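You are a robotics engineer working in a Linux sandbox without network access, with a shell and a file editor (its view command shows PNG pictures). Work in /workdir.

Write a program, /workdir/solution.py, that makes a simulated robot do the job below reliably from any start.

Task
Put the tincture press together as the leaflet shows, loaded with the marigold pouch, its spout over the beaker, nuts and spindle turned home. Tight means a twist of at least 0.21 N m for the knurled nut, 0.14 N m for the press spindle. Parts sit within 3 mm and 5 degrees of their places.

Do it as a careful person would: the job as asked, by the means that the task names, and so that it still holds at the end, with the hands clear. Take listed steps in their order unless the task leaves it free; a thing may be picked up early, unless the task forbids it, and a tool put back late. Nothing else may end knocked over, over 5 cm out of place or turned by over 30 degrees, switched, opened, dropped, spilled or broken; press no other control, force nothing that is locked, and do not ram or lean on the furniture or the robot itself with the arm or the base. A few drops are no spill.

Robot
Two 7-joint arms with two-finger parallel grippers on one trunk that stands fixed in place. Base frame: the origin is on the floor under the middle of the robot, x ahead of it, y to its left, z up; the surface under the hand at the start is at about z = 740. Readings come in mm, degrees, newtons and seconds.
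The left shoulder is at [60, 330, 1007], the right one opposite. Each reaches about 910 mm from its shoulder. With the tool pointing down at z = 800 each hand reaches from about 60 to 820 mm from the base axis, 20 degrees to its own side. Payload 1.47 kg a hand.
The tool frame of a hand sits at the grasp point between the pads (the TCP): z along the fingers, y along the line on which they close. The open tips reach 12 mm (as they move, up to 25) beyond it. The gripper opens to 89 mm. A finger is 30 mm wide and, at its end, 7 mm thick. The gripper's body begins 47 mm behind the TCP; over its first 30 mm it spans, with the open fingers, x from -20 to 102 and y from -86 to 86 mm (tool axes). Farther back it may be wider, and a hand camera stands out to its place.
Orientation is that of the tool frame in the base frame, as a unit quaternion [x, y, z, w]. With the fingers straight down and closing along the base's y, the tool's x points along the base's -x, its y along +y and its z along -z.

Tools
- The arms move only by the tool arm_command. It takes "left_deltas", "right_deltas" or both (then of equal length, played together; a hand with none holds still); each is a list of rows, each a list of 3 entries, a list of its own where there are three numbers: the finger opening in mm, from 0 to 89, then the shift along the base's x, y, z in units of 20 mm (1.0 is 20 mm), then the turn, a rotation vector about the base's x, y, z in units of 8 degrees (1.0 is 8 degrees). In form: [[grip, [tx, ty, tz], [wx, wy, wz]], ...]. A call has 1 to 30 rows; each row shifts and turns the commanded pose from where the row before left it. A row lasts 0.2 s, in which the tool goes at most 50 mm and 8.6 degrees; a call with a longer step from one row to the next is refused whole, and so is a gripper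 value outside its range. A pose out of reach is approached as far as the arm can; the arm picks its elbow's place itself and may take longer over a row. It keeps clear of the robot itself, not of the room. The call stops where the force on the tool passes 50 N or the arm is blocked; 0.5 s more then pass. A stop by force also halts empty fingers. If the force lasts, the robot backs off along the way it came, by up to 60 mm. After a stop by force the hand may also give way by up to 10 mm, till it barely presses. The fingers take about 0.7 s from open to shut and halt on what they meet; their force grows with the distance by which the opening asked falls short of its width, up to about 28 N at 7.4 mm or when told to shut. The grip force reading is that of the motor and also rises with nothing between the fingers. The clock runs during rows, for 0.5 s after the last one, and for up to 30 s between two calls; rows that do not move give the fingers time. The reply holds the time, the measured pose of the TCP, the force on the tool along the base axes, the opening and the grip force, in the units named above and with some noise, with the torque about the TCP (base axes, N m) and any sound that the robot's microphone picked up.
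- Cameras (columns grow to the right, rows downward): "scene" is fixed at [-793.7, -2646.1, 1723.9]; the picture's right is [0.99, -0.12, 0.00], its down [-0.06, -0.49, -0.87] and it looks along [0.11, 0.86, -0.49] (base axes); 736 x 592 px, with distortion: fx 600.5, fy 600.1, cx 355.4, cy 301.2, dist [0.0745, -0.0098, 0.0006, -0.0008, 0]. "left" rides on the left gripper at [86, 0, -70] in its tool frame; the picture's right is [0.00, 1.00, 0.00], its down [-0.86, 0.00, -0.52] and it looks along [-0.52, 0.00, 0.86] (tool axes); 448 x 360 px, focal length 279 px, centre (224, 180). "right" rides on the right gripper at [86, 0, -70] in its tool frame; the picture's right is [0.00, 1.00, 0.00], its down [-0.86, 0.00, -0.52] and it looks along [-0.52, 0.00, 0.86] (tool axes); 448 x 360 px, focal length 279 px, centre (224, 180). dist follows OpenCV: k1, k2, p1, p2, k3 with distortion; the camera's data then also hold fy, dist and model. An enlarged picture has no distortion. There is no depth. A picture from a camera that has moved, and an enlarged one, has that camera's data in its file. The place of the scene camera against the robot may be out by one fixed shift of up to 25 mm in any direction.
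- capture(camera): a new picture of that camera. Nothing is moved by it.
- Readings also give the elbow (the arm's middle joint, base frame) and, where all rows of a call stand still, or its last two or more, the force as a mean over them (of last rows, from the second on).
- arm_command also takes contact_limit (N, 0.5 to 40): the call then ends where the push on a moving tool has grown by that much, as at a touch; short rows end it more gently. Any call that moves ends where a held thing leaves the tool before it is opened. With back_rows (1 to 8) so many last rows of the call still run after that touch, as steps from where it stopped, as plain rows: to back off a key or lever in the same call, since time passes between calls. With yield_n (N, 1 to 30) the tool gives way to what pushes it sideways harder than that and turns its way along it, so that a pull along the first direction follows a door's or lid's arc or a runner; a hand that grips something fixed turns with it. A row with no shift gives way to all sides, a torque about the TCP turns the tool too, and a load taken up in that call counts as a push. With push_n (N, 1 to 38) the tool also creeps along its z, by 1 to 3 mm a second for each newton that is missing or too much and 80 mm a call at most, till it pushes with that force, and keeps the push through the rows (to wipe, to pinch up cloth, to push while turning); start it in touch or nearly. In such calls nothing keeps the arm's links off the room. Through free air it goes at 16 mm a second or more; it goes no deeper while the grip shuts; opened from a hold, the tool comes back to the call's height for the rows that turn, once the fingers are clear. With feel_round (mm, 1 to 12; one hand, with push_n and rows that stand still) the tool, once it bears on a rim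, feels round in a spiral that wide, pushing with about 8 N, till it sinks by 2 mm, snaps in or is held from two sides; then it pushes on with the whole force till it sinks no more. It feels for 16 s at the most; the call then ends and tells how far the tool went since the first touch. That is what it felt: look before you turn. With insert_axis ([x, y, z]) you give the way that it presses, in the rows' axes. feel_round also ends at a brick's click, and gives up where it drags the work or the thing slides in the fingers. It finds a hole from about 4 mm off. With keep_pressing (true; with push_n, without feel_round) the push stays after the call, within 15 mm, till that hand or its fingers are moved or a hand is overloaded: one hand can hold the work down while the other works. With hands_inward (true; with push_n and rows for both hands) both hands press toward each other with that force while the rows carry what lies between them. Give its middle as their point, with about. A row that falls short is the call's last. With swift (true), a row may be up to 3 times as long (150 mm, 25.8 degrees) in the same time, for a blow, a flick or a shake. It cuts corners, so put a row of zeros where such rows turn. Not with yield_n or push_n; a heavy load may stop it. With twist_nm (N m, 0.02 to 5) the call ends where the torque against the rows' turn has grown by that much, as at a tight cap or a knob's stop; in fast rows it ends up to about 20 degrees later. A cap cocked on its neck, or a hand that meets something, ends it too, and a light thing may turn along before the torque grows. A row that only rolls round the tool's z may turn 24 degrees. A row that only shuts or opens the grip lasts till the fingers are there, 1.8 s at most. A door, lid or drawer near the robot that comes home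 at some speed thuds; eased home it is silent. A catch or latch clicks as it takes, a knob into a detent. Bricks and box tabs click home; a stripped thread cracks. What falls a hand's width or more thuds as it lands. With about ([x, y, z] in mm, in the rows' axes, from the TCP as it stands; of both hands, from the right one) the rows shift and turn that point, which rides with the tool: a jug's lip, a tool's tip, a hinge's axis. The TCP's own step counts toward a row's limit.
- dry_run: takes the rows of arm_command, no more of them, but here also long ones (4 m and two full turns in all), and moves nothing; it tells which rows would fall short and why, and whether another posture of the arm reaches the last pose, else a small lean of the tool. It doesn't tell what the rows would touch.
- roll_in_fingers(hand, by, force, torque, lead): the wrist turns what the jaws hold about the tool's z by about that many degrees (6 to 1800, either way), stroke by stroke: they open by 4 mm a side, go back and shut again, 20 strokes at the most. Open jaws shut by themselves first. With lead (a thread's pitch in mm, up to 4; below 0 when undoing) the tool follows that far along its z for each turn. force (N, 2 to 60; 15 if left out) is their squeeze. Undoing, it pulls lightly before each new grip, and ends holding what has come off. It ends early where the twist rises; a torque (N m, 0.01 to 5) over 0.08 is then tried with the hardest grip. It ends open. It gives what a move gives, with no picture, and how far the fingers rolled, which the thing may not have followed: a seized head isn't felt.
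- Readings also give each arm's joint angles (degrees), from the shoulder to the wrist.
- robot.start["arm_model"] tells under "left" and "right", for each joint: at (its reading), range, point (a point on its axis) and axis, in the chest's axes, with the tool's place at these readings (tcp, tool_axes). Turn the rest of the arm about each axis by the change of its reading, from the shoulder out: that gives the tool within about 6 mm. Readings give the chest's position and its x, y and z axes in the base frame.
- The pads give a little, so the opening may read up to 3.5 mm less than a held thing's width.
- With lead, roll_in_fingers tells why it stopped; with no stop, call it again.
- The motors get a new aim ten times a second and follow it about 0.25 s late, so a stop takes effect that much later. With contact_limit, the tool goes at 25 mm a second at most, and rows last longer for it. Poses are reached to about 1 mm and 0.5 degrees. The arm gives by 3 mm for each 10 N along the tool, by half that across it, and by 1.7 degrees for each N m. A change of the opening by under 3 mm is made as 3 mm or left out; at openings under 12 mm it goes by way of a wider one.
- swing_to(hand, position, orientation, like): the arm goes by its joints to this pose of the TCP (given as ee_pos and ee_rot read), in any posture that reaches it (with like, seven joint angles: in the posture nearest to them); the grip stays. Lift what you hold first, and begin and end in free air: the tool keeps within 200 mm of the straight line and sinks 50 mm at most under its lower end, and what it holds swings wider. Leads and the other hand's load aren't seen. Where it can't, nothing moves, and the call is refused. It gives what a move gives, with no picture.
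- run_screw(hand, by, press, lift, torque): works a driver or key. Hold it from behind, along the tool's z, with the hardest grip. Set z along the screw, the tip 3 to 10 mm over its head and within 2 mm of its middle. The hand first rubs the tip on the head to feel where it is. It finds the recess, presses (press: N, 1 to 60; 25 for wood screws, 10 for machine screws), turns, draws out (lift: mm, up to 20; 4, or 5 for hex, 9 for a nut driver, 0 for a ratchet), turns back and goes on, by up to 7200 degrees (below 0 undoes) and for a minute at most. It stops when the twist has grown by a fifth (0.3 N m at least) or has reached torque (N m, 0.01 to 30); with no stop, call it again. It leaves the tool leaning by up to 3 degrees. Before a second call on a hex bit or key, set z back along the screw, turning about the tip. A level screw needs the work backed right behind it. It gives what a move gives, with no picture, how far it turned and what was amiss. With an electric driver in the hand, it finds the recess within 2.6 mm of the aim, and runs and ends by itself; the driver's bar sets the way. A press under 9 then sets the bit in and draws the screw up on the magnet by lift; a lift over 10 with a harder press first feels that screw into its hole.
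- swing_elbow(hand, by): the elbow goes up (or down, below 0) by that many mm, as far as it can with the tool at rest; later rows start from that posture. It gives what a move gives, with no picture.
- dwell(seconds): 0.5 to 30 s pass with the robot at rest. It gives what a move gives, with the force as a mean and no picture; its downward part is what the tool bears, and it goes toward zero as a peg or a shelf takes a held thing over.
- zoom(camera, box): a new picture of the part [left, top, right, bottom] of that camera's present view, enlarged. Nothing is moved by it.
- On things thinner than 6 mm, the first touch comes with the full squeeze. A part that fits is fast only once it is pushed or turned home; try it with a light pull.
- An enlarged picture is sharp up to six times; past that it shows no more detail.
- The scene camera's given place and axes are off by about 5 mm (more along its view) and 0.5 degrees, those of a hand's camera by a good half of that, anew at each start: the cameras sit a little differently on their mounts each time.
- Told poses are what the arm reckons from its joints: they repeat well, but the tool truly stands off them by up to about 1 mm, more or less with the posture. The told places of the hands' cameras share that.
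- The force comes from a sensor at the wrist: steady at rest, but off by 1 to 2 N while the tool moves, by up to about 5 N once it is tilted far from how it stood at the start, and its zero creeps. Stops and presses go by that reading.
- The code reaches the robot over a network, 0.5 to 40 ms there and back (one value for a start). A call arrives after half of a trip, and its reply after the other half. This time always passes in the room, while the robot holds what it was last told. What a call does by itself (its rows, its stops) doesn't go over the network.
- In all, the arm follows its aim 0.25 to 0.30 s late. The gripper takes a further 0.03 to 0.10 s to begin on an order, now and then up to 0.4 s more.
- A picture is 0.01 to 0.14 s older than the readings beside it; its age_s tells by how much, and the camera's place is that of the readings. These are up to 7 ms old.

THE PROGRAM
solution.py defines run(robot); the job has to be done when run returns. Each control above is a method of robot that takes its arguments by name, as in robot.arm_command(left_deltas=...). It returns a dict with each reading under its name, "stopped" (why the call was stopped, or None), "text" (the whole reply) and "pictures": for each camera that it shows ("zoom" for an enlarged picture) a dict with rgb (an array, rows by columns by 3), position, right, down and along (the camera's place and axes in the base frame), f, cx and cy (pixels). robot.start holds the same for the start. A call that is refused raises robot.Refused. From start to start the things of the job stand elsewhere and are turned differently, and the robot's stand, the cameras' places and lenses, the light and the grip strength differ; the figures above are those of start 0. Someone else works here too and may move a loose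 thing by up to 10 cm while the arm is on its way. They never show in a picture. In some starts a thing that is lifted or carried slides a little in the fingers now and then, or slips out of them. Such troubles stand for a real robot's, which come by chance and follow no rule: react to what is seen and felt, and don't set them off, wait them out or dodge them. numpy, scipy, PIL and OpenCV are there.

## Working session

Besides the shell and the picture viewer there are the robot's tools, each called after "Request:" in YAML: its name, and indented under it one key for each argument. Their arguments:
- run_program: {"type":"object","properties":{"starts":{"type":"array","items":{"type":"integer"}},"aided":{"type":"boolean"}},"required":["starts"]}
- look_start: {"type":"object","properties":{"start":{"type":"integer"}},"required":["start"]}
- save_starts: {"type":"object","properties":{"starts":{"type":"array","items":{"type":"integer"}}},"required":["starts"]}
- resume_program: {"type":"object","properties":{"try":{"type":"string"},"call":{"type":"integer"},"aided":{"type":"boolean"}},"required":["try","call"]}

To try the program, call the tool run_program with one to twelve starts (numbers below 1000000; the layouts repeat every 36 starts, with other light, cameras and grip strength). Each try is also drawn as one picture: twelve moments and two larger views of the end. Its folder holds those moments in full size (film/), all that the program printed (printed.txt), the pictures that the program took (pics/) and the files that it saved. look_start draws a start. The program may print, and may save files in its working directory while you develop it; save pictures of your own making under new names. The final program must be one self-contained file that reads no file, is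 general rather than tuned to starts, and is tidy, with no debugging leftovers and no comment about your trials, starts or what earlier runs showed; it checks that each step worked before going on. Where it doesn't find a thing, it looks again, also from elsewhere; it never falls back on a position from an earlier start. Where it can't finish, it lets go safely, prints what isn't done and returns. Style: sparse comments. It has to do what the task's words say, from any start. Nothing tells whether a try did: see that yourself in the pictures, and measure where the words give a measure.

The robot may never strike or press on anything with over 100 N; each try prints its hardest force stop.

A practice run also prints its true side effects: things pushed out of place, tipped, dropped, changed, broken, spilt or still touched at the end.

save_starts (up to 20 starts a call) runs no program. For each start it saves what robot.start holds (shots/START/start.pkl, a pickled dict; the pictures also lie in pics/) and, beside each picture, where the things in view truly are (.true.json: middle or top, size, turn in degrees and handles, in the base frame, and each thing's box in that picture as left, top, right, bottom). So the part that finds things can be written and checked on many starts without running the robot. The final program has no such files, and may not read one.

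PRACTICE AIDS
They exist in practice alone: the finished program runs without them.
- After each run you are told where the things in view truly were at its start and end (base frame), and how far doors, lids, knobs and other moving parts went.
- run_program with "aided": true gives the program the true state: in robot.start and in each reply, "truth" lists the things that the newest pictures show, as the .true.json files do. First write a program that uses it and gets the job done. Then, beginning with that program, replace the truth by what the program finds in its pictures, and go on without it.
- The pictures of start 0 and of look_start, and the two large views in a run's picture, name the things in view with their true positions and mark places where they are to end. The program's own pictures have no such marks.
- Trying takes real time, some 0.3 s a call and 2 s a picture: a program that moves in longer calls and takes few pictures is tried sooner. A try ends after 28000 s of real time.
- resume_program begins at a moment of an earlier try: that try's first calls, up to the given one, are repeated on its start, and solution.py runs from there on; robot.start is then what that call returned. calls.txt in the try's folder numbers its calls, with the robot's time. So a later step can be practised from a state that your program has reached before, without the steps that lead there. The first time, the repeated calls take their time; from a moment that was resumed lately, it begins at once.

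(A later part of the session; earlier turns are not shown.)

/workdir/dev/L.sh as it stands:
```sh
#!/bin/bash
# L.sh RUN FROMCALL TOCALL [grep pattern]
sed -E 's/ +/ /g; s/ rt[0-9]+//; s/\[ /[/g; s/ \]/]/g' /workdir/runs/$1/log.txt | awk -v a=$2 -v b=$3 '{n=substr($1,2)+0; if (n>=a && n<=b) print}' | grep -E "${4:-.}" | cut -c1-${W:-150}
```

```bash
cd /workdir && for s in 110 115 116 118 119 126 130 141; do echo == $s; W=210 dev/L.sh 036_start$s 103 99999 "TROUBLE|STOP|SOUND|RELAY|TIGHT|done|SURVEY missing \['|odd \{'|REACH|DRY" | head -24; done
```

```text
== 110
[140 124s] PLAN juice pan RELAY 78.51 left 4.9 [10.74 -0. 0.] [-65. -0. 0.] [576.36 280.18 740.] [580. 180. 740.]
[233 231s] TROUBLE Trouble('the juice pan did not go down to its seat') [array([339.6, 409.9, 1129.9]), array([654. , -40.5, 973.3])] [([688.0, -24.0, 946.0], 17)]
[262 261s] TROUBLE Lost('the juice pan is not where it was') [array([340. , 409.9, 1129.9]), array([655.8, -1.4, 1036.6])] [([684.0, -27.0, 808.0], 0)]
[324 288s] SURVEY missing ['juice pan'] odd {'juice pan': ([687.0, -22.0, 950.0], 19, -94.0)}
[385 321s] SURVEY missing ['juice pan'] odd {}
[445 345s] SURVEY missing ['juice pan'] odd {}
[445 345s] TROUBLE Lost('no juice pan was found') [array([340. , 410. , 1129.7]), array([454.7, -390.2, 1130.4])] [([684.0, -27.0, 808.0], 0)]
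[508 373s] SURVEY missing ['juice pan'] odd {}
[569 408s] SURVEY missing ['juice pan'] odd {}
[630 435s] SURVEY missing ['juice pan'] odd {}
[630 435s] TROUBLE Lost('no juice pan was found') [array([339.4, 410.1, 1129.7]), array([454.4, -389.8, 1130.2])] [([684.0, -27.0, 808.0], 0)]
[693 463s] SURVEY missing ['juice pan'] odd {}
[754 497s] SURVEY missing ['juice pan'] odd {}
[815 524s] SURVEY missing ['juice pan'] odd {}
[815 524s] TROUBLE Lost('no juice pan was found') [array([339.6, 410.2, 1129.7]), array([454.7, -390. , 1131.2])] [([684.0, -27.0, 808.0], 0)]
[878 552s] SURVEY missing ['juice pan'] odd {}
[939 586s] SURVEY missing ['juice pan'] odd {}
[1000 614s] SURVEY missing ['juice pan'] odd {}
[1000 614s] TROUBLE Lost('no juice pan was found') [array([339.5, 410. , 1130.1]), array([454.4, -389.6, 1129.8])] [([684.0, -27.0, 808.0], 0)]
[1000 614s] done 353 MB 63.7 s cpu
== 115
[124 100s] TROUBLE Lost('the beaker slipped from the fingers') [array([339.7, 409.6, 1130.1]), array([486.3, 31.8, 831.5])] [([514.0, 24.0, 765.0], 69)]
[125 101s] STOP stopped in row 1 (right hand): the held thing left the tool; the commanded pose is now the measured one
[186 126s] SURVEY missing ['beaker'] odd {'small beaker': ([544.0, 14.0, 761.0], 90, -108.0)}
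[247 160s] SURVEY missing ['beaker'] odd {'small beaker': ([544.0, 14.0, 761.0], 90, -108.0)}
[307 183s] SURVEY missing ['beaker'] odd {'small beaker': ([544.0, 14.0, 761.0], 90, -108.0)}
[307 183s] TROUBLE Lost('no beaker was found') [array([339.9, 409.8, 1130.5]), array([455.4, -390. , 1129.7])] [([544.0, 14.0, 761.0], 90)]
[371 212s] SURVEY missing ['beaker'] odd {'small beaker': ([544.0, 14.0, 761.0], 90, -108.0)}
[433 251s] SURVEY missing ['beaker'] odd {'small beaker': ([544.0, 14.0, 761.0], 90, -108.0)}
[493 277s] SURVEY missing ['beaker'] odd {'small beaker': ([544.0, 14.0, 761.0], 90, -108.0)}
[493 277s] TROUBLE Lost('no beaker was found') [array([339.6, 409.9, 1130.6]), array([455.1, -389.7, 1129.7])] [([544.0, 14.0, 761.0], 90)]
[556 305s] SURVEY missing ['beaker'] odd {'small beaker': ([544.0, 14.0, 761.0], 90, -108.0)}
[617 342s] SURVEY missing ['beaker'] odd {'small beaker': ([544.0, 14.0, 761.0], 90, -108.0)}
[678 370s] SURVEY missing ['beaker'] odd {'small beaker': ([544.0, 14.0, 761.0], 90, -108.0)}
[678 370s] TROUBLE Lost('no beaker was found') [array([340.3, 409.3, 1130.2]), array([454.5, -389.8, 1130.5])] [([544.0, 14.0, 761.0], 90)]
[741 396s] SURVEY missing ['beaker'] odd {'small beaker': ([544.0, 14.0, 761.0], 90, -108.0)}
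[802 431s] SURVEY missing ['beaker'] odd {'small beaker': ([544.0, 14.0, 761.0], 90, -108.0)}
[863 460s] SURVEY missing ['beaker'] odd {'small beaker': ([544.0, 14.0, 761.0], 90, -108.0)}
[863 460s] TROUBLE Lost('no beaker was found') [array([340.2, 409.8, 1130.1]), array([455. , -390.1, 1130.6])] [([544.0, 14.0, 761.0], 90)]
[926 487s] SURVEY missing ['beaker'] odd {'small beaker': ([544.0, 14.0, 761.0], 90, -108.0)}
[987 522s] SURVEY missing ['beaker'] odd {'small beaker': ([544.0, 14.0, 761.0], 90, -108.0)}
[1048 550s] SURVEY missing ['beaker'] odd {'small beaker': ([544.0, 14.0, 761.0], 90, -108.0)}
[1048 550s] TROUBLE Lost('no beaker was found') [array([339.9, 408.7, 1130.4]), array([455.1, -391. , 1130.5])] [([544.0, 14.0, 761.0], 90)]
[1048 550s] done 351 MB 66.83 s cpu
== 116
[220 220s] TROUBLE Trouble('the juice pan did not go down to its seat') [array([611.5, 136.1, 983.3]), array([339.8, -409.9, 1129.8])] [([644.0, 116.0, 954.0], 18)]
[473 533s] PLAN crossbar RELAY 58.9 right 28 [10.11 5. 0.] [-45. 5. 0.] [745.02 -282.89 740.] [500. -260. 740.]
[632 818s] STOP stopped in row 25 (left hand): the torque grew by the amount asked; the commanded pose is now the measured one
[643 831s] STOP stopped in row 2 (left hand): the torque grew by the amount asked; the commanded pose is now the measured one
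[697 895s] STOP stopped in row 5 (left hand): the torque grew by the amount asked; the commanded pose is now the measured one
[709 909s] TIGHT knurled nut 0.27 1 -42.35
[817 1146s] STOP stopped in row 21 (left hand): the torque grew by the amount asked; the commanded pose is now the measured one
[824 1156s] STOP stopped in row 7 (left hand): the torque grew by the amount asked; the commanded pose is now the measured one
[887 1233s] STOP stopped in row 8 (left hand): the torque grew by the amount asked; the commanded pose is now the measured one
[902 1250s] TIGHT knurled nut 0.27 1 -57.26
[991 1439s] STOP stopped in row 15 (left hand): the torque grew by the amount asked; the commanded pose is now the measured one
[1005 1458s] TIGHT press spindle 0.18 0 -13.99
[1048 1509s] done 358 MB 31.32 s cpu
== 118
[236 232s] TROUBLE Trouble('the juice pan sits askew in the fingers') [array([659.1, -5.9, 1011.2]), array([339.7, -410. , 1130.5])] [([690.0, 18.0, 986.0], 8)]
[350 351s] REACH ['left hand out of reach, approached as far as the arm can: row 13 (row 13: the arm is stretched; short by 6.0 mm and 0.0 degrees)']
[352 352s] TROUBLE Trouble('the left arm was stopped on its way') [array([651.5, 11.2, 991.9]), array([339.9, -409.9, 1130.3])] [([685.0, 32.0, 969.0], 8)]
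[647 695s] PLAN crossbar RELAY 104.36 right 23.7 [-11.68 25. 0.] [0. 25. 0.] [848.22 -251.66 740.] [620. 180. 740.]
[665 724s] STOP stopped in row 6 (right hand): the held thing left the tool; the commanded pose is now the measured one
[665 724s] TROUBLE Lost('the crossbar slipped from the fingers') [array([339.8, 409.4, 1129.4]), array([620.4, 179.7, 793.6])] [([623.0, 186.0, 752.0], 0)]
[728 753s] SURVEY missing [] odd {'juice pan': ([690.0, 19.0, 982.0], 12, -88.0)}
[893 1051s] STOP stopped in row 12 (left hand): the torque grew by the amount asked; the commanded pose is now the measured one
[901 1060s] STOP stopped in row 3 (left hand): the torque grew by the amount asked; the commanded pose is now the measured one
[930 1095s] TIGHT knurled nut 0.28 0 -21.42
[1059 1335s] STOP stopped in row 11 (right hand): the torque grew by the amount asked; the commanded pose is now the measured on
[1072 1350s] STOP stopped in row 2 (right hand): the torque grew by the amount asked; the commanded pose is now the measured one
[1081 1360s] STOP stopped in row 3 (right hand): the torque grew by the amount asked; the commanded pose is now the measured one
[1098 1379s] STOP stopped in row 2 (right hand): the torque grew by the amount asked; the commanded pose is now the measured one
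[1104 1386s] STOP stopped in row 5 (right hand): the torque grew by the amount asked; the commanded pose is now the measured one
[1116 1399s] TIGHT knurled nut 0.28 3 -30.24
[1228 1591s] STOP stopped in row 18 (left hand): the torque grew by the amount asked; the commanded pose is now the measured one
[1249 1614s] TIGHT press spindle 0.19 0 -17.64
[1293 1671s] done 351 MB 37.18 s cpu
== 119
[168 148s] STOP stopped in row 8 (right hand): the held thing left the tool; the commanded pose is now the measured one
[168 148s] TROUBLE Lost('the juice pan slipped from the fingers') [array([339.8, 410. , 1130.1]), array([492.9, 179.8, 803.7])] [([517.0, 150.0, 750.0], 0)]
[359 337s] TROUBLE Lost('the press basket is not where it was') [array([778.6, 340.9, 872.7]), array([339.3, -409.9, 1129.5])] [([714.0, 337.0, 771.0], 0)]
[774 891s] STOP stopped in row 17 (right hand): the torque grew by the amount asked; the commanded pose is now the measured on
[788 907s] STOP stopped in row 2 (right hand): the torque grew by the amount asked; the commanded pose is now the measured one
[827 952s] STOP stopped in row 2 (right hand): the torque grew by the amount asked; the commanded pose is now the measured one
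[836 964s] STOP stopped in row 12 (right hand): the torque grew by the amount asked; the commanded pose is now the measured on
[874 1011s] STOP stopped in row 2 (right hand): the torque grew by the amount asked; the commanded pose is now the measured one
[891 1031s] STOP stopped in row 8 (right hand): the torque grew by the amount asked; the commanded pose is now the measured one
[899 1040s] TIGHT knurled nut 0.26 3 -104.56
[900 1041s] TROUBLE Trouble('no arm can bring the knurled nut to its place') [array([339.8, 410.2, 1129.6]), array([655.7, -15. , 998.2])] [([658.0, -8.0, 939.0], 0), ([878.0, -250.0, 748.0], 0)]
[902 1045s] TROUBLE Trouble('no arm can bring the knurled nut to its place') [array([340. , 409.8, 1129.6]), array([655.8, -15.2, 997.5])] [([658.0, -8.0, 939.0], 0), ([878.0, -250.0, 748.0], 0)]
[904 1049s] TROUBLE Trouble('no arm can bring the knurled nut to its place') [array([340. , 409.8, 1129.6]), array([655.8, -15.2, 997.5])] [([658.0, -8.0, 939.0], 0), ([878.0, -250.0, 748.0], 0)]
[906 1053s] TROUBLE Trouble('no arm can bring the knurled nut to its place') [array([340. , 409.8, 1129.6]), array([655.8, -15.2, 997.5])] [([658.0, -8.0, 939.0], 0), ([878.0, -250.0, 748.0], 0)]
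[908 1057s] TROUBLE Trouble('no arm can bring the knurled nut to its place') [array([340. , 409.8, 1129.6]), array([655.8, -15.2, 997.5])] [([658.0, -8.0, 939.0], 0), ([878.0, -250.0, 748.0], 0)]
[910 1061s] TROUBLE Trouble('no arm can bring the knurled nut to its place') [array([340. , 409.8, 1129.6]), array([655.8, -15.2, 997.5])] [([658.0, -8.0, 939.0], 0), ([878.0, -250.0, 748.0], 0)]
[910 1061s] done 351 MB 57.19 s cpu
== 126
[137 113s] PLAN juice pan RELAY 67.81 left 4.9 [-101.13 -0. 0.] [50. -0. 0.] [546.78 383.06 740.] [620. 340. 740.]
[468 506s] STOP stopped in row 10 (left hand): the held thing left the tool; the commanded pose is now the measured one
[468 506s] TROUBLE Lost('the knurled nut slipped from the fingers') [array([443.3, -207.8, 815.3]), array([339.9, -410.7, 1129.9])] [([818.0, -166.0, 748.0], 0), ([431.0, -219.0, 754.0], 92)]
[529 531s] SURVEY missing ['knurled nut'] odd {'juice pan': ([644.0, 19.0, 948.0], 10, -89.0), 'knurled nut': ([431.0, -219.0, 754.0], 90, -56.0)}
[590 560s] SURVEY missing ['knurled nut'] odd {'knurled nut': ([431.0, -219.0, 754.0], 90, -56.0)}
[651 587s] SURVEY missing ['knurled nut'] odd {'knurled nut': ([431.0, -219.0, 754.0], 90, -56.0)}
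[759 824s] STOP stopped in row 21 (left hand): the torque grew by the amount asked; the commanded pose is now the measured one
[822 900s] STOP stopped in row 14 (left hand): the torque grew by the amount asked; the commanded pose is now the measured one
[856 942s] STOP stopped in row 12 (left hand): the torque grew by the amount asked; the commanded pose is now the measured one
[866 954s] TIGHT knurled nut 0.26 2 -90.78
[867 955s] TROUBLE Lost('no knurled nut was found') [array([657.7, 92.9, 994.9]), array([339.5, -410.5, 1129.2])] [([658.0, 92.0, 939.0], 0), ([431.0, -219.0, 754.0], 90)]
[928 978s] SURVEY missing ['knurled nut'] odd {'knurled nut': ([431.0, -219.0, 754.0], 90, -56.0)}
[988 1004s] SURVEY missing ['knurled nut'] odd {'knurled nut': ([431.0, -219.0, 754.0], 90, -56.0)}
[1049 1029s] SURVEY missing ['knurled nut'] odd {'knurled nut': ([431.0, -219.0, 754.0], 90, -56.0)}
[1049 1029s] TROUBLE Lost('no knurled nut was found') [array([340.1, 409.1, 1130.1]), array([455. , -389.4, 1130.6])] [([658.0, 92.0, 939.0], 0), ([431.0, -219.0, 754.0], 90)]
[1112 1057s] SURVEY missing ['knurled nut'] odd {'knurled nut': ([431.0, -219.0, 754.0], 90, -56.0)}
[1173 1088s] SURVEY missing ['knurled nut'] odd {'knurled nut': ([431.0, -219.0, 754.0], 90, -56.0)}
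[1234 1114s] SURVEY missing ['knurled nut'] odd {'knurled nut': ([431.0, -219.0, 754.0], 90, -56.0)}
[1234 1114s] TROUBLE Lost('no knurled nut was found') [array([339.6, 410.7, 1129.7]), array([454.6, -389.4, 1130.5])] [([658.0, 92.0, 939.0], 0), ([431.0, -219.0, 754.0], 90)]
[1297 1142s] SURVEY missing ['knurled nut'] odd {'knurled nut': ([431.0, -219.0, 754.0], 90, -56.0)}
[1358 1171s] SURVEY missing ['knurled nut'] odd {'knurled nut': ([431.0, -219.0, 754.0], 90, -56.0)}
[1419 1198s] SURVEY missing ['knurled nut'] odd {'knurled nut': ([431.0, -219.0, 754.0], 90, -56.0)}
[1419 1198s] TROUBLE Lost('no knurled nut was found') [array([339.4, 409.3, 1130.2]), array([455.5, -390.5, 1130.])] [([658.0, 92.0, 939.0], 0), ([431.0, -219.0, 754.0], 90)]
[1481 1223s] SURVEY missing ['knurled nut'] odd {'knurled nut': ([431.0, -219.0, 754.0], 90, -56.0)}
== 130
[353 372s] TROUBLE Trouble('the juice pan did not go down to its seat') [array([614.1, 100.5, 1007.7]), array([339.8, -409.7, 1130.])] [([646.0, 122.0, 975.0], 5)]
[610 679s] PLAN crossbar RELAY 85.82 right 23.7 [-131.08 -10. -0.] [40. -10. 0.] [763.24 -157.26 740.] [500. -140. 740.]
[769 972s] STOP stopped in row 4 (left hand): the torque grew by the amount asked; the commanded pose is now the measured one
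[782 989s] STOP stopped in row 8 (left hand): the torque grew by the amount asked; the commanded pose is now the measured one
[815 1028s] TIGHT knurled nut 0.28 1 -30.92
[927 1263s] STOP stopped in row 21 (left hand): the torque grew by the amount asked; the commanded pose is now the measured one
[937 1278s] STOP stopped in row 10 (left hand): the torque grew by the amount asked; the commanded pose is now the measured one
[955 1301s] TIGHT knurled nut 0.27 1 -18.25
[1042 1486s] STOP stopped in row 15 (left hand): the torque grew by the amount asked; the commanded pose is now the measured one
[1056 1505s] TIGHT press spindle 0.19 0 -14.49
[1127 1590s] done 354 MB 33.44 s cpu
== 141
[490 573s] STOP stopped in row 18 (left hand): the held thing left the tool; the commanded pose is now the measured one
[490 573s] TROUBLE Lost('the juice pan slipped from the fingers') [array([656.6, 138.3, 972.5]), array([339.5, -409.8, 1130.7])] [([663.0, 110.0, 791.0], 45)]
[551 601s] SURVEY missing ['juice pan'] odd {'juice pan': ([663.0, 110.0, 791.0], 45, -143.0)}
[611 634s] SURVEY missing ['juice pan'] odd {'juice pan': ([663.0, 110.0, 791.0], 45, -143.0)}
[672 662s] SURVEY missing ['juice pan'] odd {'juice pan': ([663.0, 110.0, 791.0], 45, -143.0)}
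[672 662s] TROUBLE Lost('no juice pan was found') [array([340.1, 409.3, 1130.3]), array([454.5, -389.8, 1130.6])] [([663.0, 110.0, 791.0], 45)]
[735 691s] SURVEY missing ['juice pan'] odd {'juice pan': ([663.0, 110.0, 791.0], 45, -143.0)}
[796 728s] SURVEY missing ['juice pan'] odd {'juice pan': ([663.0, 110.0, 791.0], 45, -143.0)}
[857 758s] SURVEY missing ['juice pan'] odd {'juice pan': ([663.0, 110.0, 791.0], 45, -143.0)}
[857 758s] TROUBLE Lost('no juice pan was found') [array([339.8, 410.2, 1129.8]), array([454.3, -389.3, 1130.8])] [([663.0, 110.0, 791.0], 45)]
[920 788s] SURVEY missing ['juice pan'] odd {'juice pan': ([663.0, 110.0, 791.0], 45, -143.0)}
[981 825s] SURVEY missing ['juice pan'] odd {'juice pan': ([663.0, 110.0, 791.0], 45, -143.0)}
[1042 853s] SURVEY missing ['juice pan'] odd {'juice pan': ([663.0, 110.0, 791.0], 45, -143.0)}
[1042 853s] TROUBLE Lost('no juice pan was found') [array([339.7, 409.9, 1130.5]), array([454.6, -389.7, 1130.4])] [([663.0, 110.0, 791.0], 45)]
[1105 883s] SURVEY missing ['juice pan'] odd {'juice pan': ([663.0, 110.0, 791.0], 45, -143.0)}
[1166 919s] SURVEY missing ['juice pan'] odd {'juice pan': ([663.0, 110.0, 791.0], 45, -143.0)}
[1227 949s] SURVEY missing ['juice pan'] odd {'juice pan': ([663.0, 110.0, 791.0], 45, -143.0)}
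[1227 949s] TROUBLE Lost('no juice pan was found') [array([340. , 409.6, 1130.2]), array([454.5, -390.6, 1130.3])] [([663.0, 110.0, 791.0], 45)]
[1290 979s] SURVEY missing ['juice pan'] odd {'juice pan': ([663.0, 110.0, 791.0], 45, -143.0)}
[1351 1015s] SURVEY missing ['juice pan'] odd {'juice pan': ([663.0, 110.0, 791.0], 45, -143.0)}
[1412 1045s] SURVEY missing ['juice pan'] odd {'juice pan': ([663.0, 110.0, 791.0], 45, -143.0)}
[1412 1045s] TROUBLE Lost('no juice pan was found') [array([339.6, 409.8, 1130.]), array([454.4, -389.7, 1130.4])] [([663.0, 110.0, 791.0], 45)]
[1412 1045s] done 353 MB 76.53 s cpu
```

```bash
cd /workdir && W=190 dev/L.sh 036_start110 138 262 | head -70
```

```text
[140 124s] LEFT beaker 0.82 [0.65 1.61 0. 0. 0. 0.] ERR [-0.6 1.6 0.5] yaw -10.0 tilt 0/0.0 true [629. -29. 754.]
[140 124s] PLAN juice pan RELAY 78.51 left 4.9 [10.74 -0. 0.] [-65. -0. 0.] [576.36 280.18 740.] [580. 180. 740.]
[146 133s] hover juice pan 0.87 [0.12 0.37 0.] ERR [-0. 1.6 0.] yaw -0.2 tilt 0/0.0 true [576.5 279. 740.]
[149 137s] low 0.65 [-0.01 0.15 0.] ERR [-0. 1.7 0.] yaw 0.0 tilt 0/0.0 true [576.5 279. 740.]
[150 138s] grip 4.8 26.6 [0. -0.23 0.17] grasp [0.48 0. 0.33] y -0.28
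[152 140s] load juice pan 0.39 0.41 [-1.56 0.04 -0.07 0.05 -0.04 1.55] ERR [0.3 -1.7 0.3] yaw 2.1 tilt 0/0.3 true [575.7 281.9 784.]
[155 144s] load juice pan 0.38 0.45 [0.07 0.03 -0.02 -0. 0. 0.07] ERR [-0.3 -1.7 1.] yaw 1.9 tilt 0/0.1 true [580.3 181.6 784.]
[159 150s] PLAN juice pan direct 33.51 right 4.9 [120. -5. 0.] [119.77 -5. 0.] [580. 180. 740.] [707.98 -28.81 798.31]
[173 162s] frame 0.63 [-0.2 -0.85 0. 0. 0. -0.16]
[177 164s] seat 0.65 [0.07 -0.09 0.44 0. 0. 0.14] [707.85 -29.76 798.75] 144.46 
[181 168s] hover juice pan 0.79 [2.62 2.31 0.] ERR [1.3 0.7 0.] yaw -0.5 tilt 0/0.0 true [581.3 181.6 740.]
[184 172s] low 0.65 [0.03 -1.62 0.] ERR [1.4 -0.9 0.] yaw 0.0 tilt 0/0.0 true [581.3 181.6 740.]
[185 173s] grip 5.2 27.0 [0.43 -0.14 0.02] grasp [-0.34 0. -0.32] y -0.08
[187 176s] load juice pan 0.41 0.42 [-1.25 0.01 0.03 -0.02 -0.01 2.42] ERR [3.4 1.9 1.5] yaw 1.1 tilt 0/0.3 true [578.3 180.8 784.]
[190 180s] frame 0.63 [0.45 0.5 0. 0. 0. 0.16]
[191 180s] load juice pan 0.4 0.51 [0.5 0.04 0.07 0.03 -0.1 -0.24] ERR [3. 2. 1.9] yaw 1.5 tilt 0/0.2 true [727.3 -75.4 976.]
[195 184s] entry [0. 0.] [0.17 -0.63 -0.1 -0.24 0.02 -0.06] ERR [2.7 0.8 2.1] yaw 0.7 tilt 1/0.2 true [705.3 -31.2 955.]
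[196 187s] down 152.99 [-0.1 0.5 0.7] [0.5 -0.01]
[197 188s] stall 152.98 [0.19 0.45 1.28] [-0.01 -0.04 0.03]
[199 189s] load juice pan 0.4 0.53 [-6.41 -0.23 -11.6 0.04 -4.32 2.3] ERR [5.2 -1.8 -9.] yaw 3.1 tilt 1/4.2 true [704.3 -31.2 963.]
[201 191s] entry [-1. -1.] [-1.01 -0.86 -0.19 -0.12 -0.2 0.18] ERR [5.6 -2.9 -0.] yaw 3.9 tilt 5/0.2 true [701.3 -27.7 957.]
[202 194s] down 132.44 [0. 0.7 0.1] [-1.3 -0.48]
[203 196s] stall 132.74 [-0.1 1.02 -0.38] [-0.07 0.02 0.06]
[204 197s] down 129.09 [0.4 2.2 -0.9] [-1.51 -0.22]
[205 198s] stall 129.05 [-0.51 2.49 0.04] [0.05 0.07 0.16]
[207 200s] down 128.55 [-0.2 1.8 -0.2] [-1.37 -0.08]
[208 201s] stall 128.6 [-0.18 1.21 0.89] [-0.02 -0.06 0.09]
[210 204s] down 128.13 [0.1 0.6 0.7] [-1.35 0.44]
[211 205s] stall 128.09 [0.33 0.72 1.14] [-0.16 -0.06 0.03]
[213 207s] down 127.19 [0. 0.6 -0.1] [-1.56 0.4]
[214 208s] stall 126.63 [-0.12 0.32 0.83] [-0.13 -0.04 0.]
[216 210s] down 125.73 [-0.7 0.5 1.4] [-1.32 0.8]
[217 212s] stall 126.17 [-0.98 0.51 3.26] [-0.2 -0.15 0.06]
[219 214s] down 123.49 [-0.1 0.8 1.] [-1.91 1.48]
[220 215s] stall 123.28 [-1.69 0.72 1.96] [-0.11 -0.03 0.05]
[222 218s] down 123.14 [0.6 2. 1.] [-1.98 1.86]
[223 219s] stall 123.11 [0.79 3.06 2.57] [-0.08 -0.14 0.]
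[225 221s] down 123.06 [0.2 1.4 2.3] [-2. 1.86]
[226 222s] stall 122.96 [-0.18 0.7 3.55] [-0.07 -0.08 -0.02]
[228 225s] down 123.5 [0.5 0.7 2.1] [-2.19 1.89]
[229 226s] stall 123.41 [0.03 0.72 3.66] [-0.12 -0.16 -0.04]
[231 228s] down 123.43 [0.3 1. 2.4] [-2.33 1.81]
[232 229s] stall 123.32 [-0.3 0.47 3.6] [-0.14 -0.14 -0.06]
[233 231s] TROUBLE Trouble('the juice pan did not go down to its seat') [array([339.6, 409.9, 1129.9]), array([654. , -40.5, 973.3])] [([688.0, -24.0, 946.0], 17)]
[238 236s] PLAN juice pan direct 35.18 right 4.9 [-120.01 -9.1 -0.86] [-120.39 -10. 0.] [701.95 -22.81 937.42] [707.78 -29.66 798.31]
[241 244s] MISS [-1.93 3.87 0.39] [-0.74 -0.23 0.41]
[251 248s] frame 0.28 [-2.47 1.56 0. 0. 0. -0.05]
[255 249s] seat 0.51 [0.85 -0.61 0.47 0. 0. 1.29] [706.17 -28.71 798.78] 143.95 
[262 261s] hover juice pan 0.03 [-4.64 2.37 0.] ERR [3.1 7.8 139.4] yaw 13.5 tilt 0/1.2 true [694.2 -28.3 798.]
[262 261s] TROUBLE Lost('the juice pan is not where it was') [array([340. , 409.9, 1129.9]), array([655.8, -1.4, 1036.6])] [([684.0, -27.0, 808.0], 0)]
```

```bash
cd /workdir && W=190 dev/L.sh 036_start116 138 300 | head -70
```

```text
[140 126s] LEFT beaker 0.85 [0.82 -0.5 0. 0. 0. -0.] ERR [-0. -3.3 0.5] yaw 70.0 tilt 0/0.0 true [579. 121. 754.]
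[140 126s] PLAN juice pan direct 20.82 left 4.9 [-42.25 -5. 0.] [-120.21 -5. 0.] [683.54 531.19 740.] [658.24 117.68 798.25]
[155 142s] frame 0.66 [-0.45 3.01 0. 0. 0. 0.25]
[159 144s] seat 0.58 [-0.06 -0.15 -0.15 0. 0. -0.06] [657.74 120.55 798.1] 144.2 
[163 149s] hover juice pan 0.84 [0.42 0.23 0.] ERR [-0.2 1.3 0.] yaw -0.3 tilt 0/0.0 true [684.1 530.1 740.]
[166 153s] low 0.7 [-0.32 0.12 0.] ERR [-0.5 1.5 0.] yaw -0.2 tilt 0/0.0 true [684.1 530.1 740.]
[167 154s] grip 5.8 22.5 [-0.3 -0.18 0.77] grasp [-0.14 0. -0.23] y 0.52
[169 157s] load juice pan 0.47 0.47 [-0.49 -0.05 -0.05 -0.19 -0.18 -0.23] ERR [1.2 2.7 0.9] yaw -1.5 tilt 1/0.6 true [682. 529.1 784.]
[172 161s] frame 0.7 [-0.3 0.05 0. 0. 0. 0.01]
[173 161s] load juice pan 0.44 0.57 [-1.73 -0.03 -2.99 0.09 0.6 0.1] ERR [3.8 0.5 -1.1] yaw -0.8 tilt 1/0.3 true [679.3 165.2 974.]
[177 164s] entry [0. 0.] [0.32 0.33 0.05 -0.2 0.28 -0.03] ERR [3.8 0.7 -1.5] yaw -1.1 tilt 1/0.3 true [654.3 120.2 958.]
[178 167s] down 144.62 [1.4 -2.4 -0.8] [0.39 -1.16]
[179 168s] stall 144.62 [1.09 -2.56 -0.46] [-0.05 0.01 -0.03]
[181 171s] down 138.77 [0.1 -1.3 -0.5] [0.85 -1.63]
[182 172s] stall 138.39 [0.06 -2.66 0.15] [-0.12 -0.07 -0.1]
[184 174s] down 137.31 [-0.3 -0.9 0.8] [0.73 -1.5]
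[185 176s] stall 137.36 [0.14 -0.6 0.94] [-0.08 -0.04 -0.08]
[187 178s] down 137.12 [0.4 -0.9 0.] [0.7 -2.24]
[188 179s] stall 137.16 [-0.15 -0.41 1.07] [0. -0.04 -0.05]
[190 182s] down 136.27 [-0.1 -0.7 0.3] [0.65 -2.33]
[191 183s] stall 136.35 [-1.04 -0.82 1.82] [0. -0.04 -0.11]
[193 185s] down 135.39 [0.6 -1.3 0.4] [-0.04 -2.9]
[194 186s] stall 135.03 [1.38 -1.13 0.75] [-0.03 -0.11 0.07]
[196 189s] load juice pan 0.25 0.53 [-1.04 -0.02 -7.05 0.14 8.83 -2.03] ERR [4.2 0.8 18.9] yaw -3.2 tilt 14/8.4 true [654.3 120.2 940.]
[198 191s] entry [-1. -1.] [-0.94 -1.16 0.12 0.01 0.17 -0.04] ERR [3.5 -1. 2.6] yaw -2.1 tilt 6/0.2 true [653.3 120.4 954.]
[199 194s] down 137.91 [0.3 -1.7 -0.7] [-1.12 -2.37]
[200 195s] stall 137.74 [0.3 -2.4 -0.06] [-0.09 -0.01 -0.08]
[202 198s] down 134.06 [0.4 -2.2 -0.9] [-1.45 -3.23]
[203 199s] stall 133.74 [0.31 -2.75 -0.13] [-0.08 0. -0.1]
[205 202s] down 130.21 [0.1 -2.4 -0.3] [-1.74 -3.81]
[206 203s] stall 130.32 [-0.16 -2.66 -0.33] [-0.08 0.03 -0.14]
[208 205s] down 128.67 [-0.1 -1.1 0.3] [-0.86 -4.86]
[209 206s] stall 128.61 [0.23 -2.34 0.81] [-0.07 -0.01 -0.15]
[211 209s] down 128.06 [0.8 -2.3 -0.3] [-1.06 -5.12]
[212 210s] stall 127.5 [0.12 -2.29 -0.11] [-0.15 0.02 -0.11]
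[213 211s] down 126.89 [0. -1.7 -0.4] [-0.87 -4.54]
[214 212s] stall 126.98 [0.21 -2.42 0.09] [-0.12 -0.03 -0.09]
[215 214s] down 126.0 [0.6 -1.3 -0.2] [-0.92 -4.57]
[216 215s] stall 126.33 [0.3 -2.5 0.77] [-0.09 -0.05 -0.07]
[218 217s] down 126.45 [0.5 -1.7 -0.2] [-0.72 -4.53]
[219 218s] stall 126.54 [0.02 -0.75 0.96] [-0.05 -0.01 -0.07]
[220 220s] TROUBLE Trouble('the juice pan did not go down to its seat') [array([611.5, 136.1, 983.3]), array([339.8, -409.9, 1129.8])] [([644.0, 116.0, 954.0], 18)]
[223 226s] MISS [-0.45 -4.83 -0.22] [-0.36 -0.43 -0.05]
[224 226s] load juice pan 0.33 0.67 [-1.52 -0.02 1.02 -0.01 16.5 0.48] ERR [-1.9 5.8 32.5] yaw -2.8 tilt 19/15.9 true [678.8 526.1 755.]
[229 236s] PLAN juice pan direct 20.79 left 4.9 [-42.3 -5. 0.] [-119.97 -5. -0.] [683.92 531.29 740.28] [657.8 120.7 798.25]
[241 243s] frame 0.68 [-0.26 -0.25 0. 0. 0. -0.16]
[245 246s] seat 0.61 [-0.04 -0.08 -0.06 0. 0. -0.] [657.49 120.37 798.18] 143.89 
[249 251s] hover juice pan 0.84 [-1.56 -2.12 0.] ERR [-0.4 1. 0.3] yaw -0.1 tilt 0/0.0 true [682.8 528.1 740.]
[252 255s] low 0.7 [-0.03 0.02 0.] ERR [-0.5 1.1 0.3] yaw -0.1 tilt 0/0.0 true [682.8 528.1 740.]
[253 256s] grip 5.8 22.6 [-0.4 0.07 0.46] grasp [0.57 0. 0.16] y 0.04
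[255 259s] load juice pan 0.5 0.54 [-0.95 -0.06 -0.1 -0. 0.06 1.03] ERR [0.7 2.8 0.8] yaw -1.2 tilt 0/0.1 true [680.4 527.2 784.]
[258 263s] frame 0.72 [-0.14 0.38 0. 0. 0. -0.02]
[259 263s] load juice pan 0.45 0.54 [1.07 -0.07 -0.05 -0.18 -0.1 0.7] ERR [2.4 -0.9 0.8] yaw -0.4 tilt 0/0.1 true [680.3 164.2 976.]
[262 265s] MISS [-1.13 1.18 -0.32] [-0.02 0.01 0.07]
[263 266s] entry [0. 0.] [-0.18 -0.14 -0.24 -0.12 -0.04 0.06] ERR [2. -0.9 1.3] yaw -1.1 tilt 0/0.1 true [655.3 121.2 955.]
[264 269s] down 148.74 [-0.2 -2.8 -0.4] [-0.3 -1.79]
[265 270s] stall 148.47 [-0.09 -2.69 0.15] [-0.11 0. -0.12]
[267 273s] down 138.08 [2.1 -2. -1.2] [0.33 -1.91]
[268 274s] stall 138.07 [3.42 -1.92 -0.37] [-0.04 -0.08 -0.19]
[271 284s] down 0.97 [0.1 -0.2 1.3] [1.16 -1.17]
[274 286s] LEFT juice pan 0.78 [-0.3 0.27 0. 0. 0. 0.04] ERR [0.9 0.6 0.2] yaw -0.1 tilt 0/0.0 true [656.3 120. 798.]
[274 286s] PLAN drain plate direct 30.65 left 52 [50. -0. 0.] [-50.09 -0. 0.] [665.68 273.62 740.] [657.2 120.64 802.18]
[279 291s] frame 0.51 [-0.92 0.14 0. 0. 0. -0.03]
[282 293s] seat 0.77 [0.25 -0.39 -0.21 0. 0. 0.] [656.52 120.39 801.97] 0.0 ERR [0.2 0.4 -0.] yaw -0.1 tilt 0/0.0 true [656.3 120. 798.]
[286 299s] hover drain plate 0.93 [0.13 -0.63 0.] ERR [-1.2 -1. 0.] yaw -111.0 tilt 0/0.0 true [667. 274. 740.]
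[289 303s] low 0.92 [0.08 -0.14 0.] ERR [-1.1 -1.2 0.] yaw -111.0 tilt 0/0.0 true [667. 274. 740.]
[290 305s] grip 50.8 22.9 [-0.88 0.21 0.56] grasp [0.14 0. 0.04] y -0.18
[292 308s] load drain plate 0.91 0.91 [-0.05 0.14 -0.05 0.16 0.06 0.] ERR [-0.4 -0.3 0.] yaw -111.0 tilt 0/0.2 true [666. 273. 785.]
[295 313s] frame 0.56 [0.29 0.07 0. 0. 0. -0.13]
[296 313s] load drain plate 0.83 0.83 [-0.09 -0.15 0.15 0.02 0.28 0.] ERR [-0.7 -0.2 -0.1] yaw 149.0 tilt 0/0.5 true [625. 159. 971.]
```

```bash
cd /workdir && for s in 72 73 75 76 77 78; do echo == $s; W=190 dev/L.sh 029_start$s 140 200 "juice|entry|down|stall|grip|low" | head -16; done; cat dev/view.py; ls runs/036_start116 | sed -n 1,40p
```

```text
== 72
[142 134s] PLAN juice pan direct 10.58 right [99.54 -0. 0.] [-89.78 -0. 0.] [454.5 148.11 740.] [557.62 -79.13 800.2]
[160 152s] hover juice pan 0.84 [-0.3 0.2 0.] ERR [-2.7 0.1 0.] yaw -0.5 tilt 0/0.0 true [456.9 148.2 740.]
[163 157s] low 0.78 [0.07 -0.72 0.] ERR [-2.6 -0.6 0.] yaw -0.6 tilt 0/0.0 true [456.9 148.2 740.]
[164 158s] grip 4.8 [0.3 -0.03 0.09] grasp [0.07 0. 0.19] y -0.51
[166 160s] load juice pan 0.66 0.57 [-1.55 1. 0.12 -0.14 -0.14 1.76] ERR [-0.3 0.5 0.2] yaw 1.2 tilt 0/0.1 true [453.9 147.2 785.]
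[171 168s] load juice pan 0.65 0.6 [-0.22 0.06 -0.01 -0.03 -0.26 -1.04] ERR [0. 0.7 1.1] yaw 0.3 tilt 0/0.5 true [559.3 -29.2 977.]
[175 172s] entry [0.09 0.29 -0.37 0.01 0.26 -0.04] ERR [0. 1.2 1.2] yaw 0.1 tilt 0/0.3 true [557.3 -80. 956.]
[176 175s] down True 149.7 [-1.4 -0.1 0.8] [0.15 0.24]
[177 176s] stall 149.7 [-0.77 -0.5 1.26] [0.13 -0.01 0.07]
[180 186s] down True -0.31 [-0.1 0. 1.1] [-0.45 0.06]
[183 188s] LEFT juice pan 0.78 [0.36 -0.43 -0. 0. 0. -0.36] ERR [0.3 0.5 1.2] yaw -0.2 tilt 0/0.0 true [557.3 -80. 798.]
[198 205s] low 0.94 [-0.45 -0.41 0.] ERR [-2.4 0. 0.] yaw -45.0 tilt 0/0.0 true [678. -18. 740.]
[199 207s] grip 51.5 [-0.03 -0.17 -0.07] grasp [0.62 0. -1.58] y -0.37
== 73
[140 126s] PLAN juice pan direct 11.34 right [-8.46 -0. 0.] [90.08 -0. 0.] [428.28 212.38 740.] [557.8 -29.08 797.94]
[156 142s] hover juice pan 0.83 [1.03 0.85 0.] ERR [-0.1 -0.6 0.] yaw 0.4 tilt 0/0.0 true [429.4 213.8 740.]
[159 146s] low 0.73 [0.05 0.24 0.] ERR [-0. -0.4 0.] yaw 0.4 tilt 0/0.0 true [429.4 213.8 740.]
[160 148s] grip 4.9 [0. -0.3 0.06] grasp [-0.48 0. -0.08] y -0.5
[162 150s] load juice pan 0.7 0.7 [-0.12 -0.92 0.07 -0.04 -0.25 -0.21] ERR [-0.1 -0.4 0.3] yaw 0.1 tilt 0/0.3 true [429.4 211.8 785.]
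[166 155s] load juice pan 0.73 0.71 [0.99 -0.4 0.06 -0.03 -0.1 -0.04] ERR [0.3 0.8 1.] yaw 0.1 tilt 0/0.1 true [558.3 -79. 976.]
[170 158s] entry [0.52 0.01 0.23 0.1 -0.14 -0.18] ERR [0.4 1.1 1.1] yaw -0.1 tilt 0/0.2 true [557.3 -30. 956.]
[172 169s] down True -0.1 [-0.1 0. 0.3] [0.67 -0.54]
[175 172s] LEFT juice pan 0.85 [1.23 -0.15 0. 0. 0. -0.04] ERR [1.1 1. 0.5] yaw 0.0 tilt 0/0.0 true [557.3 -30. 798.]
[192 191s] low 0.92 [0.46 -0.37 0.] ERR [-0.4 0.1 0.] yaw 139.0 tilt 0/0.0 true [575. 252. 740.]
[193 192s] grip 52.1 [0.31 0.25 0.21] grasp [0.23 0. 0.26] y 0.04
== 75
[140 130s] PLAN juice pan direct 24.94 left [60.62 -5. 0.] [-119.93 -5. 0.] [571.92 226.34 740.] [657.18 -30.05 798.1]
[156 147s] hover juice pan 0.88 [0.46 0.23 0.] ERR [-1.3 -0.3 0.] yaw -0.4 tilt 0/0.0 true [573.7 226.8 740.]
[159 152s] low 0.76 [-0.02 0.28 0.] ERR [-1.3 0. 0.] yaw -0.5 tilt 0/0.0 true [573.7 226.8 740.]
[160 153s] grip 5.6 [-0.14 -0.41 -0.06] grasp [0.73 0. -0.19] y -0.08
[162 156s] load juice pan 0.65 0.67 [-0.8 -0.94 -0.04 0.07 0.03 1.12] ERR [-2.1 0.7 2.] yaw -0.3 tilt 1/0.1 true [574.7 224.6 783.]
[166 162s] load juice pan 0.51 0.56 [1.87 -1.01 0.04 0.04 0.21 1.06] ERR [1.7 -0.6 1.9] yaw 0.1 tilt 1/0.2 true [680.3 13.2 975.]
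[170 166s] entry [-0.1 0.35 0.56 -0.04 0.08 0.04] ERR [1.3 -0.1 2.3] yaw 0.1 tilt 1/0.1 true [656.3 -29. 955.]
[171 173s] down True 63.56 [0.7 -1. -0.5] [-0.5 -0.35]
[172 174s] stall 62.84 [0.63 -0.63 -0.31] [-0.03 -0.03 0.01]
[173 176s] down True 47.71 [1.1 -1. 0.] [-0.55 -0.22]
[174 177s] stall 47.42 [0.71 -1.54 0.47] [-0.03 -0.02 -0.03]
[176 182s] down True 0.63 [0. -0.1 0.8] [-0.35 -0.46]
[179 184s] LEFT juice pan 0.78 [-0.31 0.44 0. 0. 0. 0.03] ERR [1.1 1. 0.3] yaw 0.1 tilt 0/0.0 true [656.3 -30. 798.]
[197 207s] low 0.91 [0.05 0.24 0.] ERR [-0.8 0.9 0.] yaw -107.0 tilt 0/0.0 true [713. 330. 740.]
[198 209s] grip 50.4 [-1.39 0.24 0.34] grasp [0.14 0. 0.77] y -0.19
== 76
[140 134s] PLAN juice pan direct 13.72 left [66.01 -0. 0.] [90.04 -0. 0.] [384.04 412.91 740.] [510.33 71.87 798.54]
[158 153s] hover juice pan 0.85 [-0.71 -0.11 0.] ERR [1.9 -0. 0.] yaw -0.1 tilt 0/0.0 true [381.4 412.8 740.]
[161 157s] low 0.77 [-0.31 -0.16 0.] ERR [1.6 -0.2 0.] yaw -0.2 tilt 0/0.0 true [381.4 412.8 740.]
[162 158s] grip 4.3 [-0.53 0.19 0.11] grasp [0.42 0. -0.8] y -0.2
[164 161s] load juice pan 0.69 0.68 [-0.76 -1.05 0.01 0.08 0.22 -0.95] ERR [1. 0.7 -0.1] yaw -0.9 tilt 0/0.3 true [383.4 411.8 786.]
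[168 165s] load juice pan 0.71 0.7 [-0.04 -0.67 -0.06 -0.07 -0.29 0.89] ERR [1.4 0.3 0.9] yaw -0.2 tilt 1/0.3 true [508.3 19.2 975.]
[172 168s] entry [0.02 -0.13 -0. -0.17 -0.06 0.24] ERR [0.7 -0.8 0.4] yaw 0.3 tilt 0/0.2 true [507.3 71. 956.]
[174 179s] down True 0.26 [-0.4 -0.2 0.4] [-0.13 -0.19]
[177 181s] LEFT juice pan 0.85 [0.71 0.1 0. 0. 0. 0.17] ERR [1.4 0.4 0.] yaw 0.2 tilt 0/0.0 true [507.3 70. 798.]
[196 204s] low 0.92 [-0.17 -0.21 0.] ERR [-0.3 0.7 0.] yaw -3.0 tilt 0/0.0 true [649. 544. 740.]
[197 206s] grip 51.5 [-0.42 -0.11 0.] grasp [0.36 0. -0.52] y -0.23
== 77
[152 138s] hover juice pan 0.82 [0.24 0.4 0.] ERR [0.6 -1.4 0.] yaw -0.4 tilt 0/0.0 true [488.1 314.8 740.]
[155 143s] low 0.79 [0.28 0.01 0.] ERR [0.8 -1.3 0.] yaw -0.4 tilt 0/0.0 true [488.1 314.8 740.]
[156 144s] grip 4.3 [0.12 0.19 0.25] grasp [0.69 0. -0.24] y 0.32
[158 146s] load juice pan 0.73 0.63 [-0.82 -1.19 -0.1 -0.12 -0.13 -0.83] ERR [0.7 -0.5 1.2] yaw -1.0 tilt 0/0.5 true [488.1 311.8 784.]
[162 151s] load juice pan 0.71 0.7 [-0.31 -0.68 -0.13 -0.15 0. 0.3] ERR [0.8 0.2 1.] yaw -0.1 tilt 0/0.4 true [601.3 24. 976.]
[167 156s] entry [-0.18 -0.47 0.33 0.05 -0.19 0.02] ERR [0.6 -0.4 0.4] yaw -0.1 tilt 0/0.2 true [607.3 70. 957.]
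[169 167s] down True -0.37 [0. 0. 0.3] [-0.18 0.33]
[172 169s] LEFT juice pan 0.85 [0.66 0.28 -0. 0. 0. 0.36] ERR [1.4 0.3 0.6] yaw 0.2 tilt 0/0.0 true [607.3 70. 798.]
[189 190s] low 0.89 [-0.17 0.12 0.] ERR [-0.3 0. 0.] yaw 134.0 tilt 0/0.0 true [732. 176. 740.]
[190 192s] grip 52.0 [0.07 -0.03 0.2] grasp [0.52 0. -0.57] y 0.07
== 78
[140 123s] PLAN juice pan direct 11.12 right [59.92 -0. 0.] [-90.13 -0. 0.] [380.87 196.15 740.] [559.14 -30.79 797.96]
[158 142s] hover juice pan 0.86 [1.36 -1.33 0.] ERR [-0.9 -0.3 0.] yaw -0.2 tilt 0/0.0 true [383.1 195.2 740.]
[161 146s] low 0.8 [0.43 -0.35 0.] ERR [-0.4 -0.7 0.] yaw 0.2 tilt 0/0.0 true [383.1 195.2 740.]
[162 147s] grip 4.8 [0. -0.48 0.43] grasp [-0.22 0. 0.78] y -0.27
[164 150s] load juice pan 0.76 0.76 [-0.17 0.58 0.04 0.06 -0.27 -0.55] ERR [-0.5 -1.1 0.] yaw -0.4 tilt 0/0.2 true [382.1 195.2 784.]
[168 156s] load juice pan 0.67 0.66 [1.04 -0.48 -0. 0.06 -0.21 0.74] ERR [-0.5 -0.8 -0.2] yaw 1.0 tilt 1/0.5 true [556.3 18. 976.]
[173 160s] entry [0.27 -0.39 0.19 0.09 0.28 0.26] ERR [-1.4 -0.9 0.7] yaw 1.2 tilt 0/0.3 true [558.3 -30.2 956.]
[174 163s] down True 149.04 [-1. 0.2 -0.2] [-0.42 0.17]
[175 164s] stall 148.8 [-1.15 -0.57 1.64] [0.17 -0.01 0.08]
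[178 175s] down True -0.23 [-0.7 -0.4 0.8] [-0.98 -0.11]
[181 177s] LEFT juice pan 0.79 [0.36 0.4 0. 0. 0. -0.17] ERR [-0.3 -0.3 0.1] yaw -0.2 tilt 0/0.0 true [557.3 -30. 798.]
[198 197s] low 0.93 [0.07 -0.07 0.] ERR [-1.6 -0.8 0.] yaw 9.0 tilt 0/0.0 true [661. 109. 740.]
[199 199s] grip 52.0 [0.02 0.52 0.65] grasp [-0. 0. -0.04] y 0.34
from lib import *
KINDS = {k.name: k for k in (BASE, ROD, HEAD, *(s.kind for s in LEAFLET))}
def getk(f,arm=None):
    p=kept(f,arm); d=pickle.load(open(f,'rb'))
    p.parts=[Part(KINDS[n],T) for n,T in (p.extra or [])]
    if d.get('load'):
        n,g=d['load']; same=[q for q in p.parts if q.kind.name==n and length(q.at-(p.tool@g)[:3,3])<15]
        p.load,p.grasp=(same[0] if same else Part(KINDS[n],p.tool@g)),g
    return p
if __name__=='__main__':
    ims=[]
    for k in sys.argv[3:]:
        for f in sorted(glob.glob(f'/workdir/runs/{sys.argv[1]}/k{k}*.pkl')):
            p=getk(f); up=float(sys.argv[2])
            im=overlay(p,p.edges_of(p.parts)[0],up=up) if p.parts else p.rgb.copy()
            cv2.putText(im,f.split('/')[-1][:-4],(4,14),0,.5,(255,255,0),1); ims.append(im)
    tile(ims,'/tmp/a.png')
calls.txt
film
film.png
k001_110_frame.pkl
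k002_113_seat.pkl
k003_113_seat.pkl
k004_119_hover.pkl
k005_122_low.pkl
k006_125_load.pkl
k007_128_frame.pkl
k008_129_load.pkl
k009_134_load.pkl
k010_140_left.pkl
k011_155_frame.pkl
k012_159_seat.pkl
k013_159_seat.pkl
k014_159_seat.pkl
k015_159_seat.pkl
k016_159_seat.pkl
k017_159_seat.pkl
k018_163_hover.pkl
k019_166_low.pkl
k020_169_load.pkl
k021_172_frame.pkl
k022_173_load.pkl
k023_196_load.pkl
k024_224_load.pkl
k025_241_frame.pkl
k026_245_seat.pkl
k027_245_seat.pkl
k028_245_seat.pkl
k029_245_seat.pkl
k030_245_seat.pkl
k031_245_seat.pkl
k032_249_hover.pkl
k033_252_low.pkl
k034_255_load.pkl
k035_258_frame.pkl
k036_259_load.pkl
k037_274_left.pkl
```

```bash
cd /workdir/dev && python view.py 036_start116 2 "020_" "022_" && diff <(sed -n '/^def locate_load/,/^def face/p' /tmp/src_029/d_see.py) <(sed -n '/^def locate_load/,/^def face/p' ../src/d_see.py)
```

```text
9,10c9,10
<         search([part], pictures, [], grid(span(2, 0.5), span(1, 0.5), [0], [0], [0], span(2.4 * turning, 0.8)), 0.3, pads)
<         refine([part], pictures, [], (1, 0.4, 0.5 + slid, 0.5, 0.7 + slid, turning), (1.2, 0.8, 0.5, 0.5), pads)
---
>         search([part], pictures, [], grid(span(2, 0.5), [0], [0], [0], [0], span(2.4 * turning, 0.8)), 0.3, pads)
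>         refine([part], pictures, [], (1, 0.25, 0.5 + slid, 0.5, 0.7 + slid, turning), (1.2, 0.8, 0.5, 0.5), pads)
```

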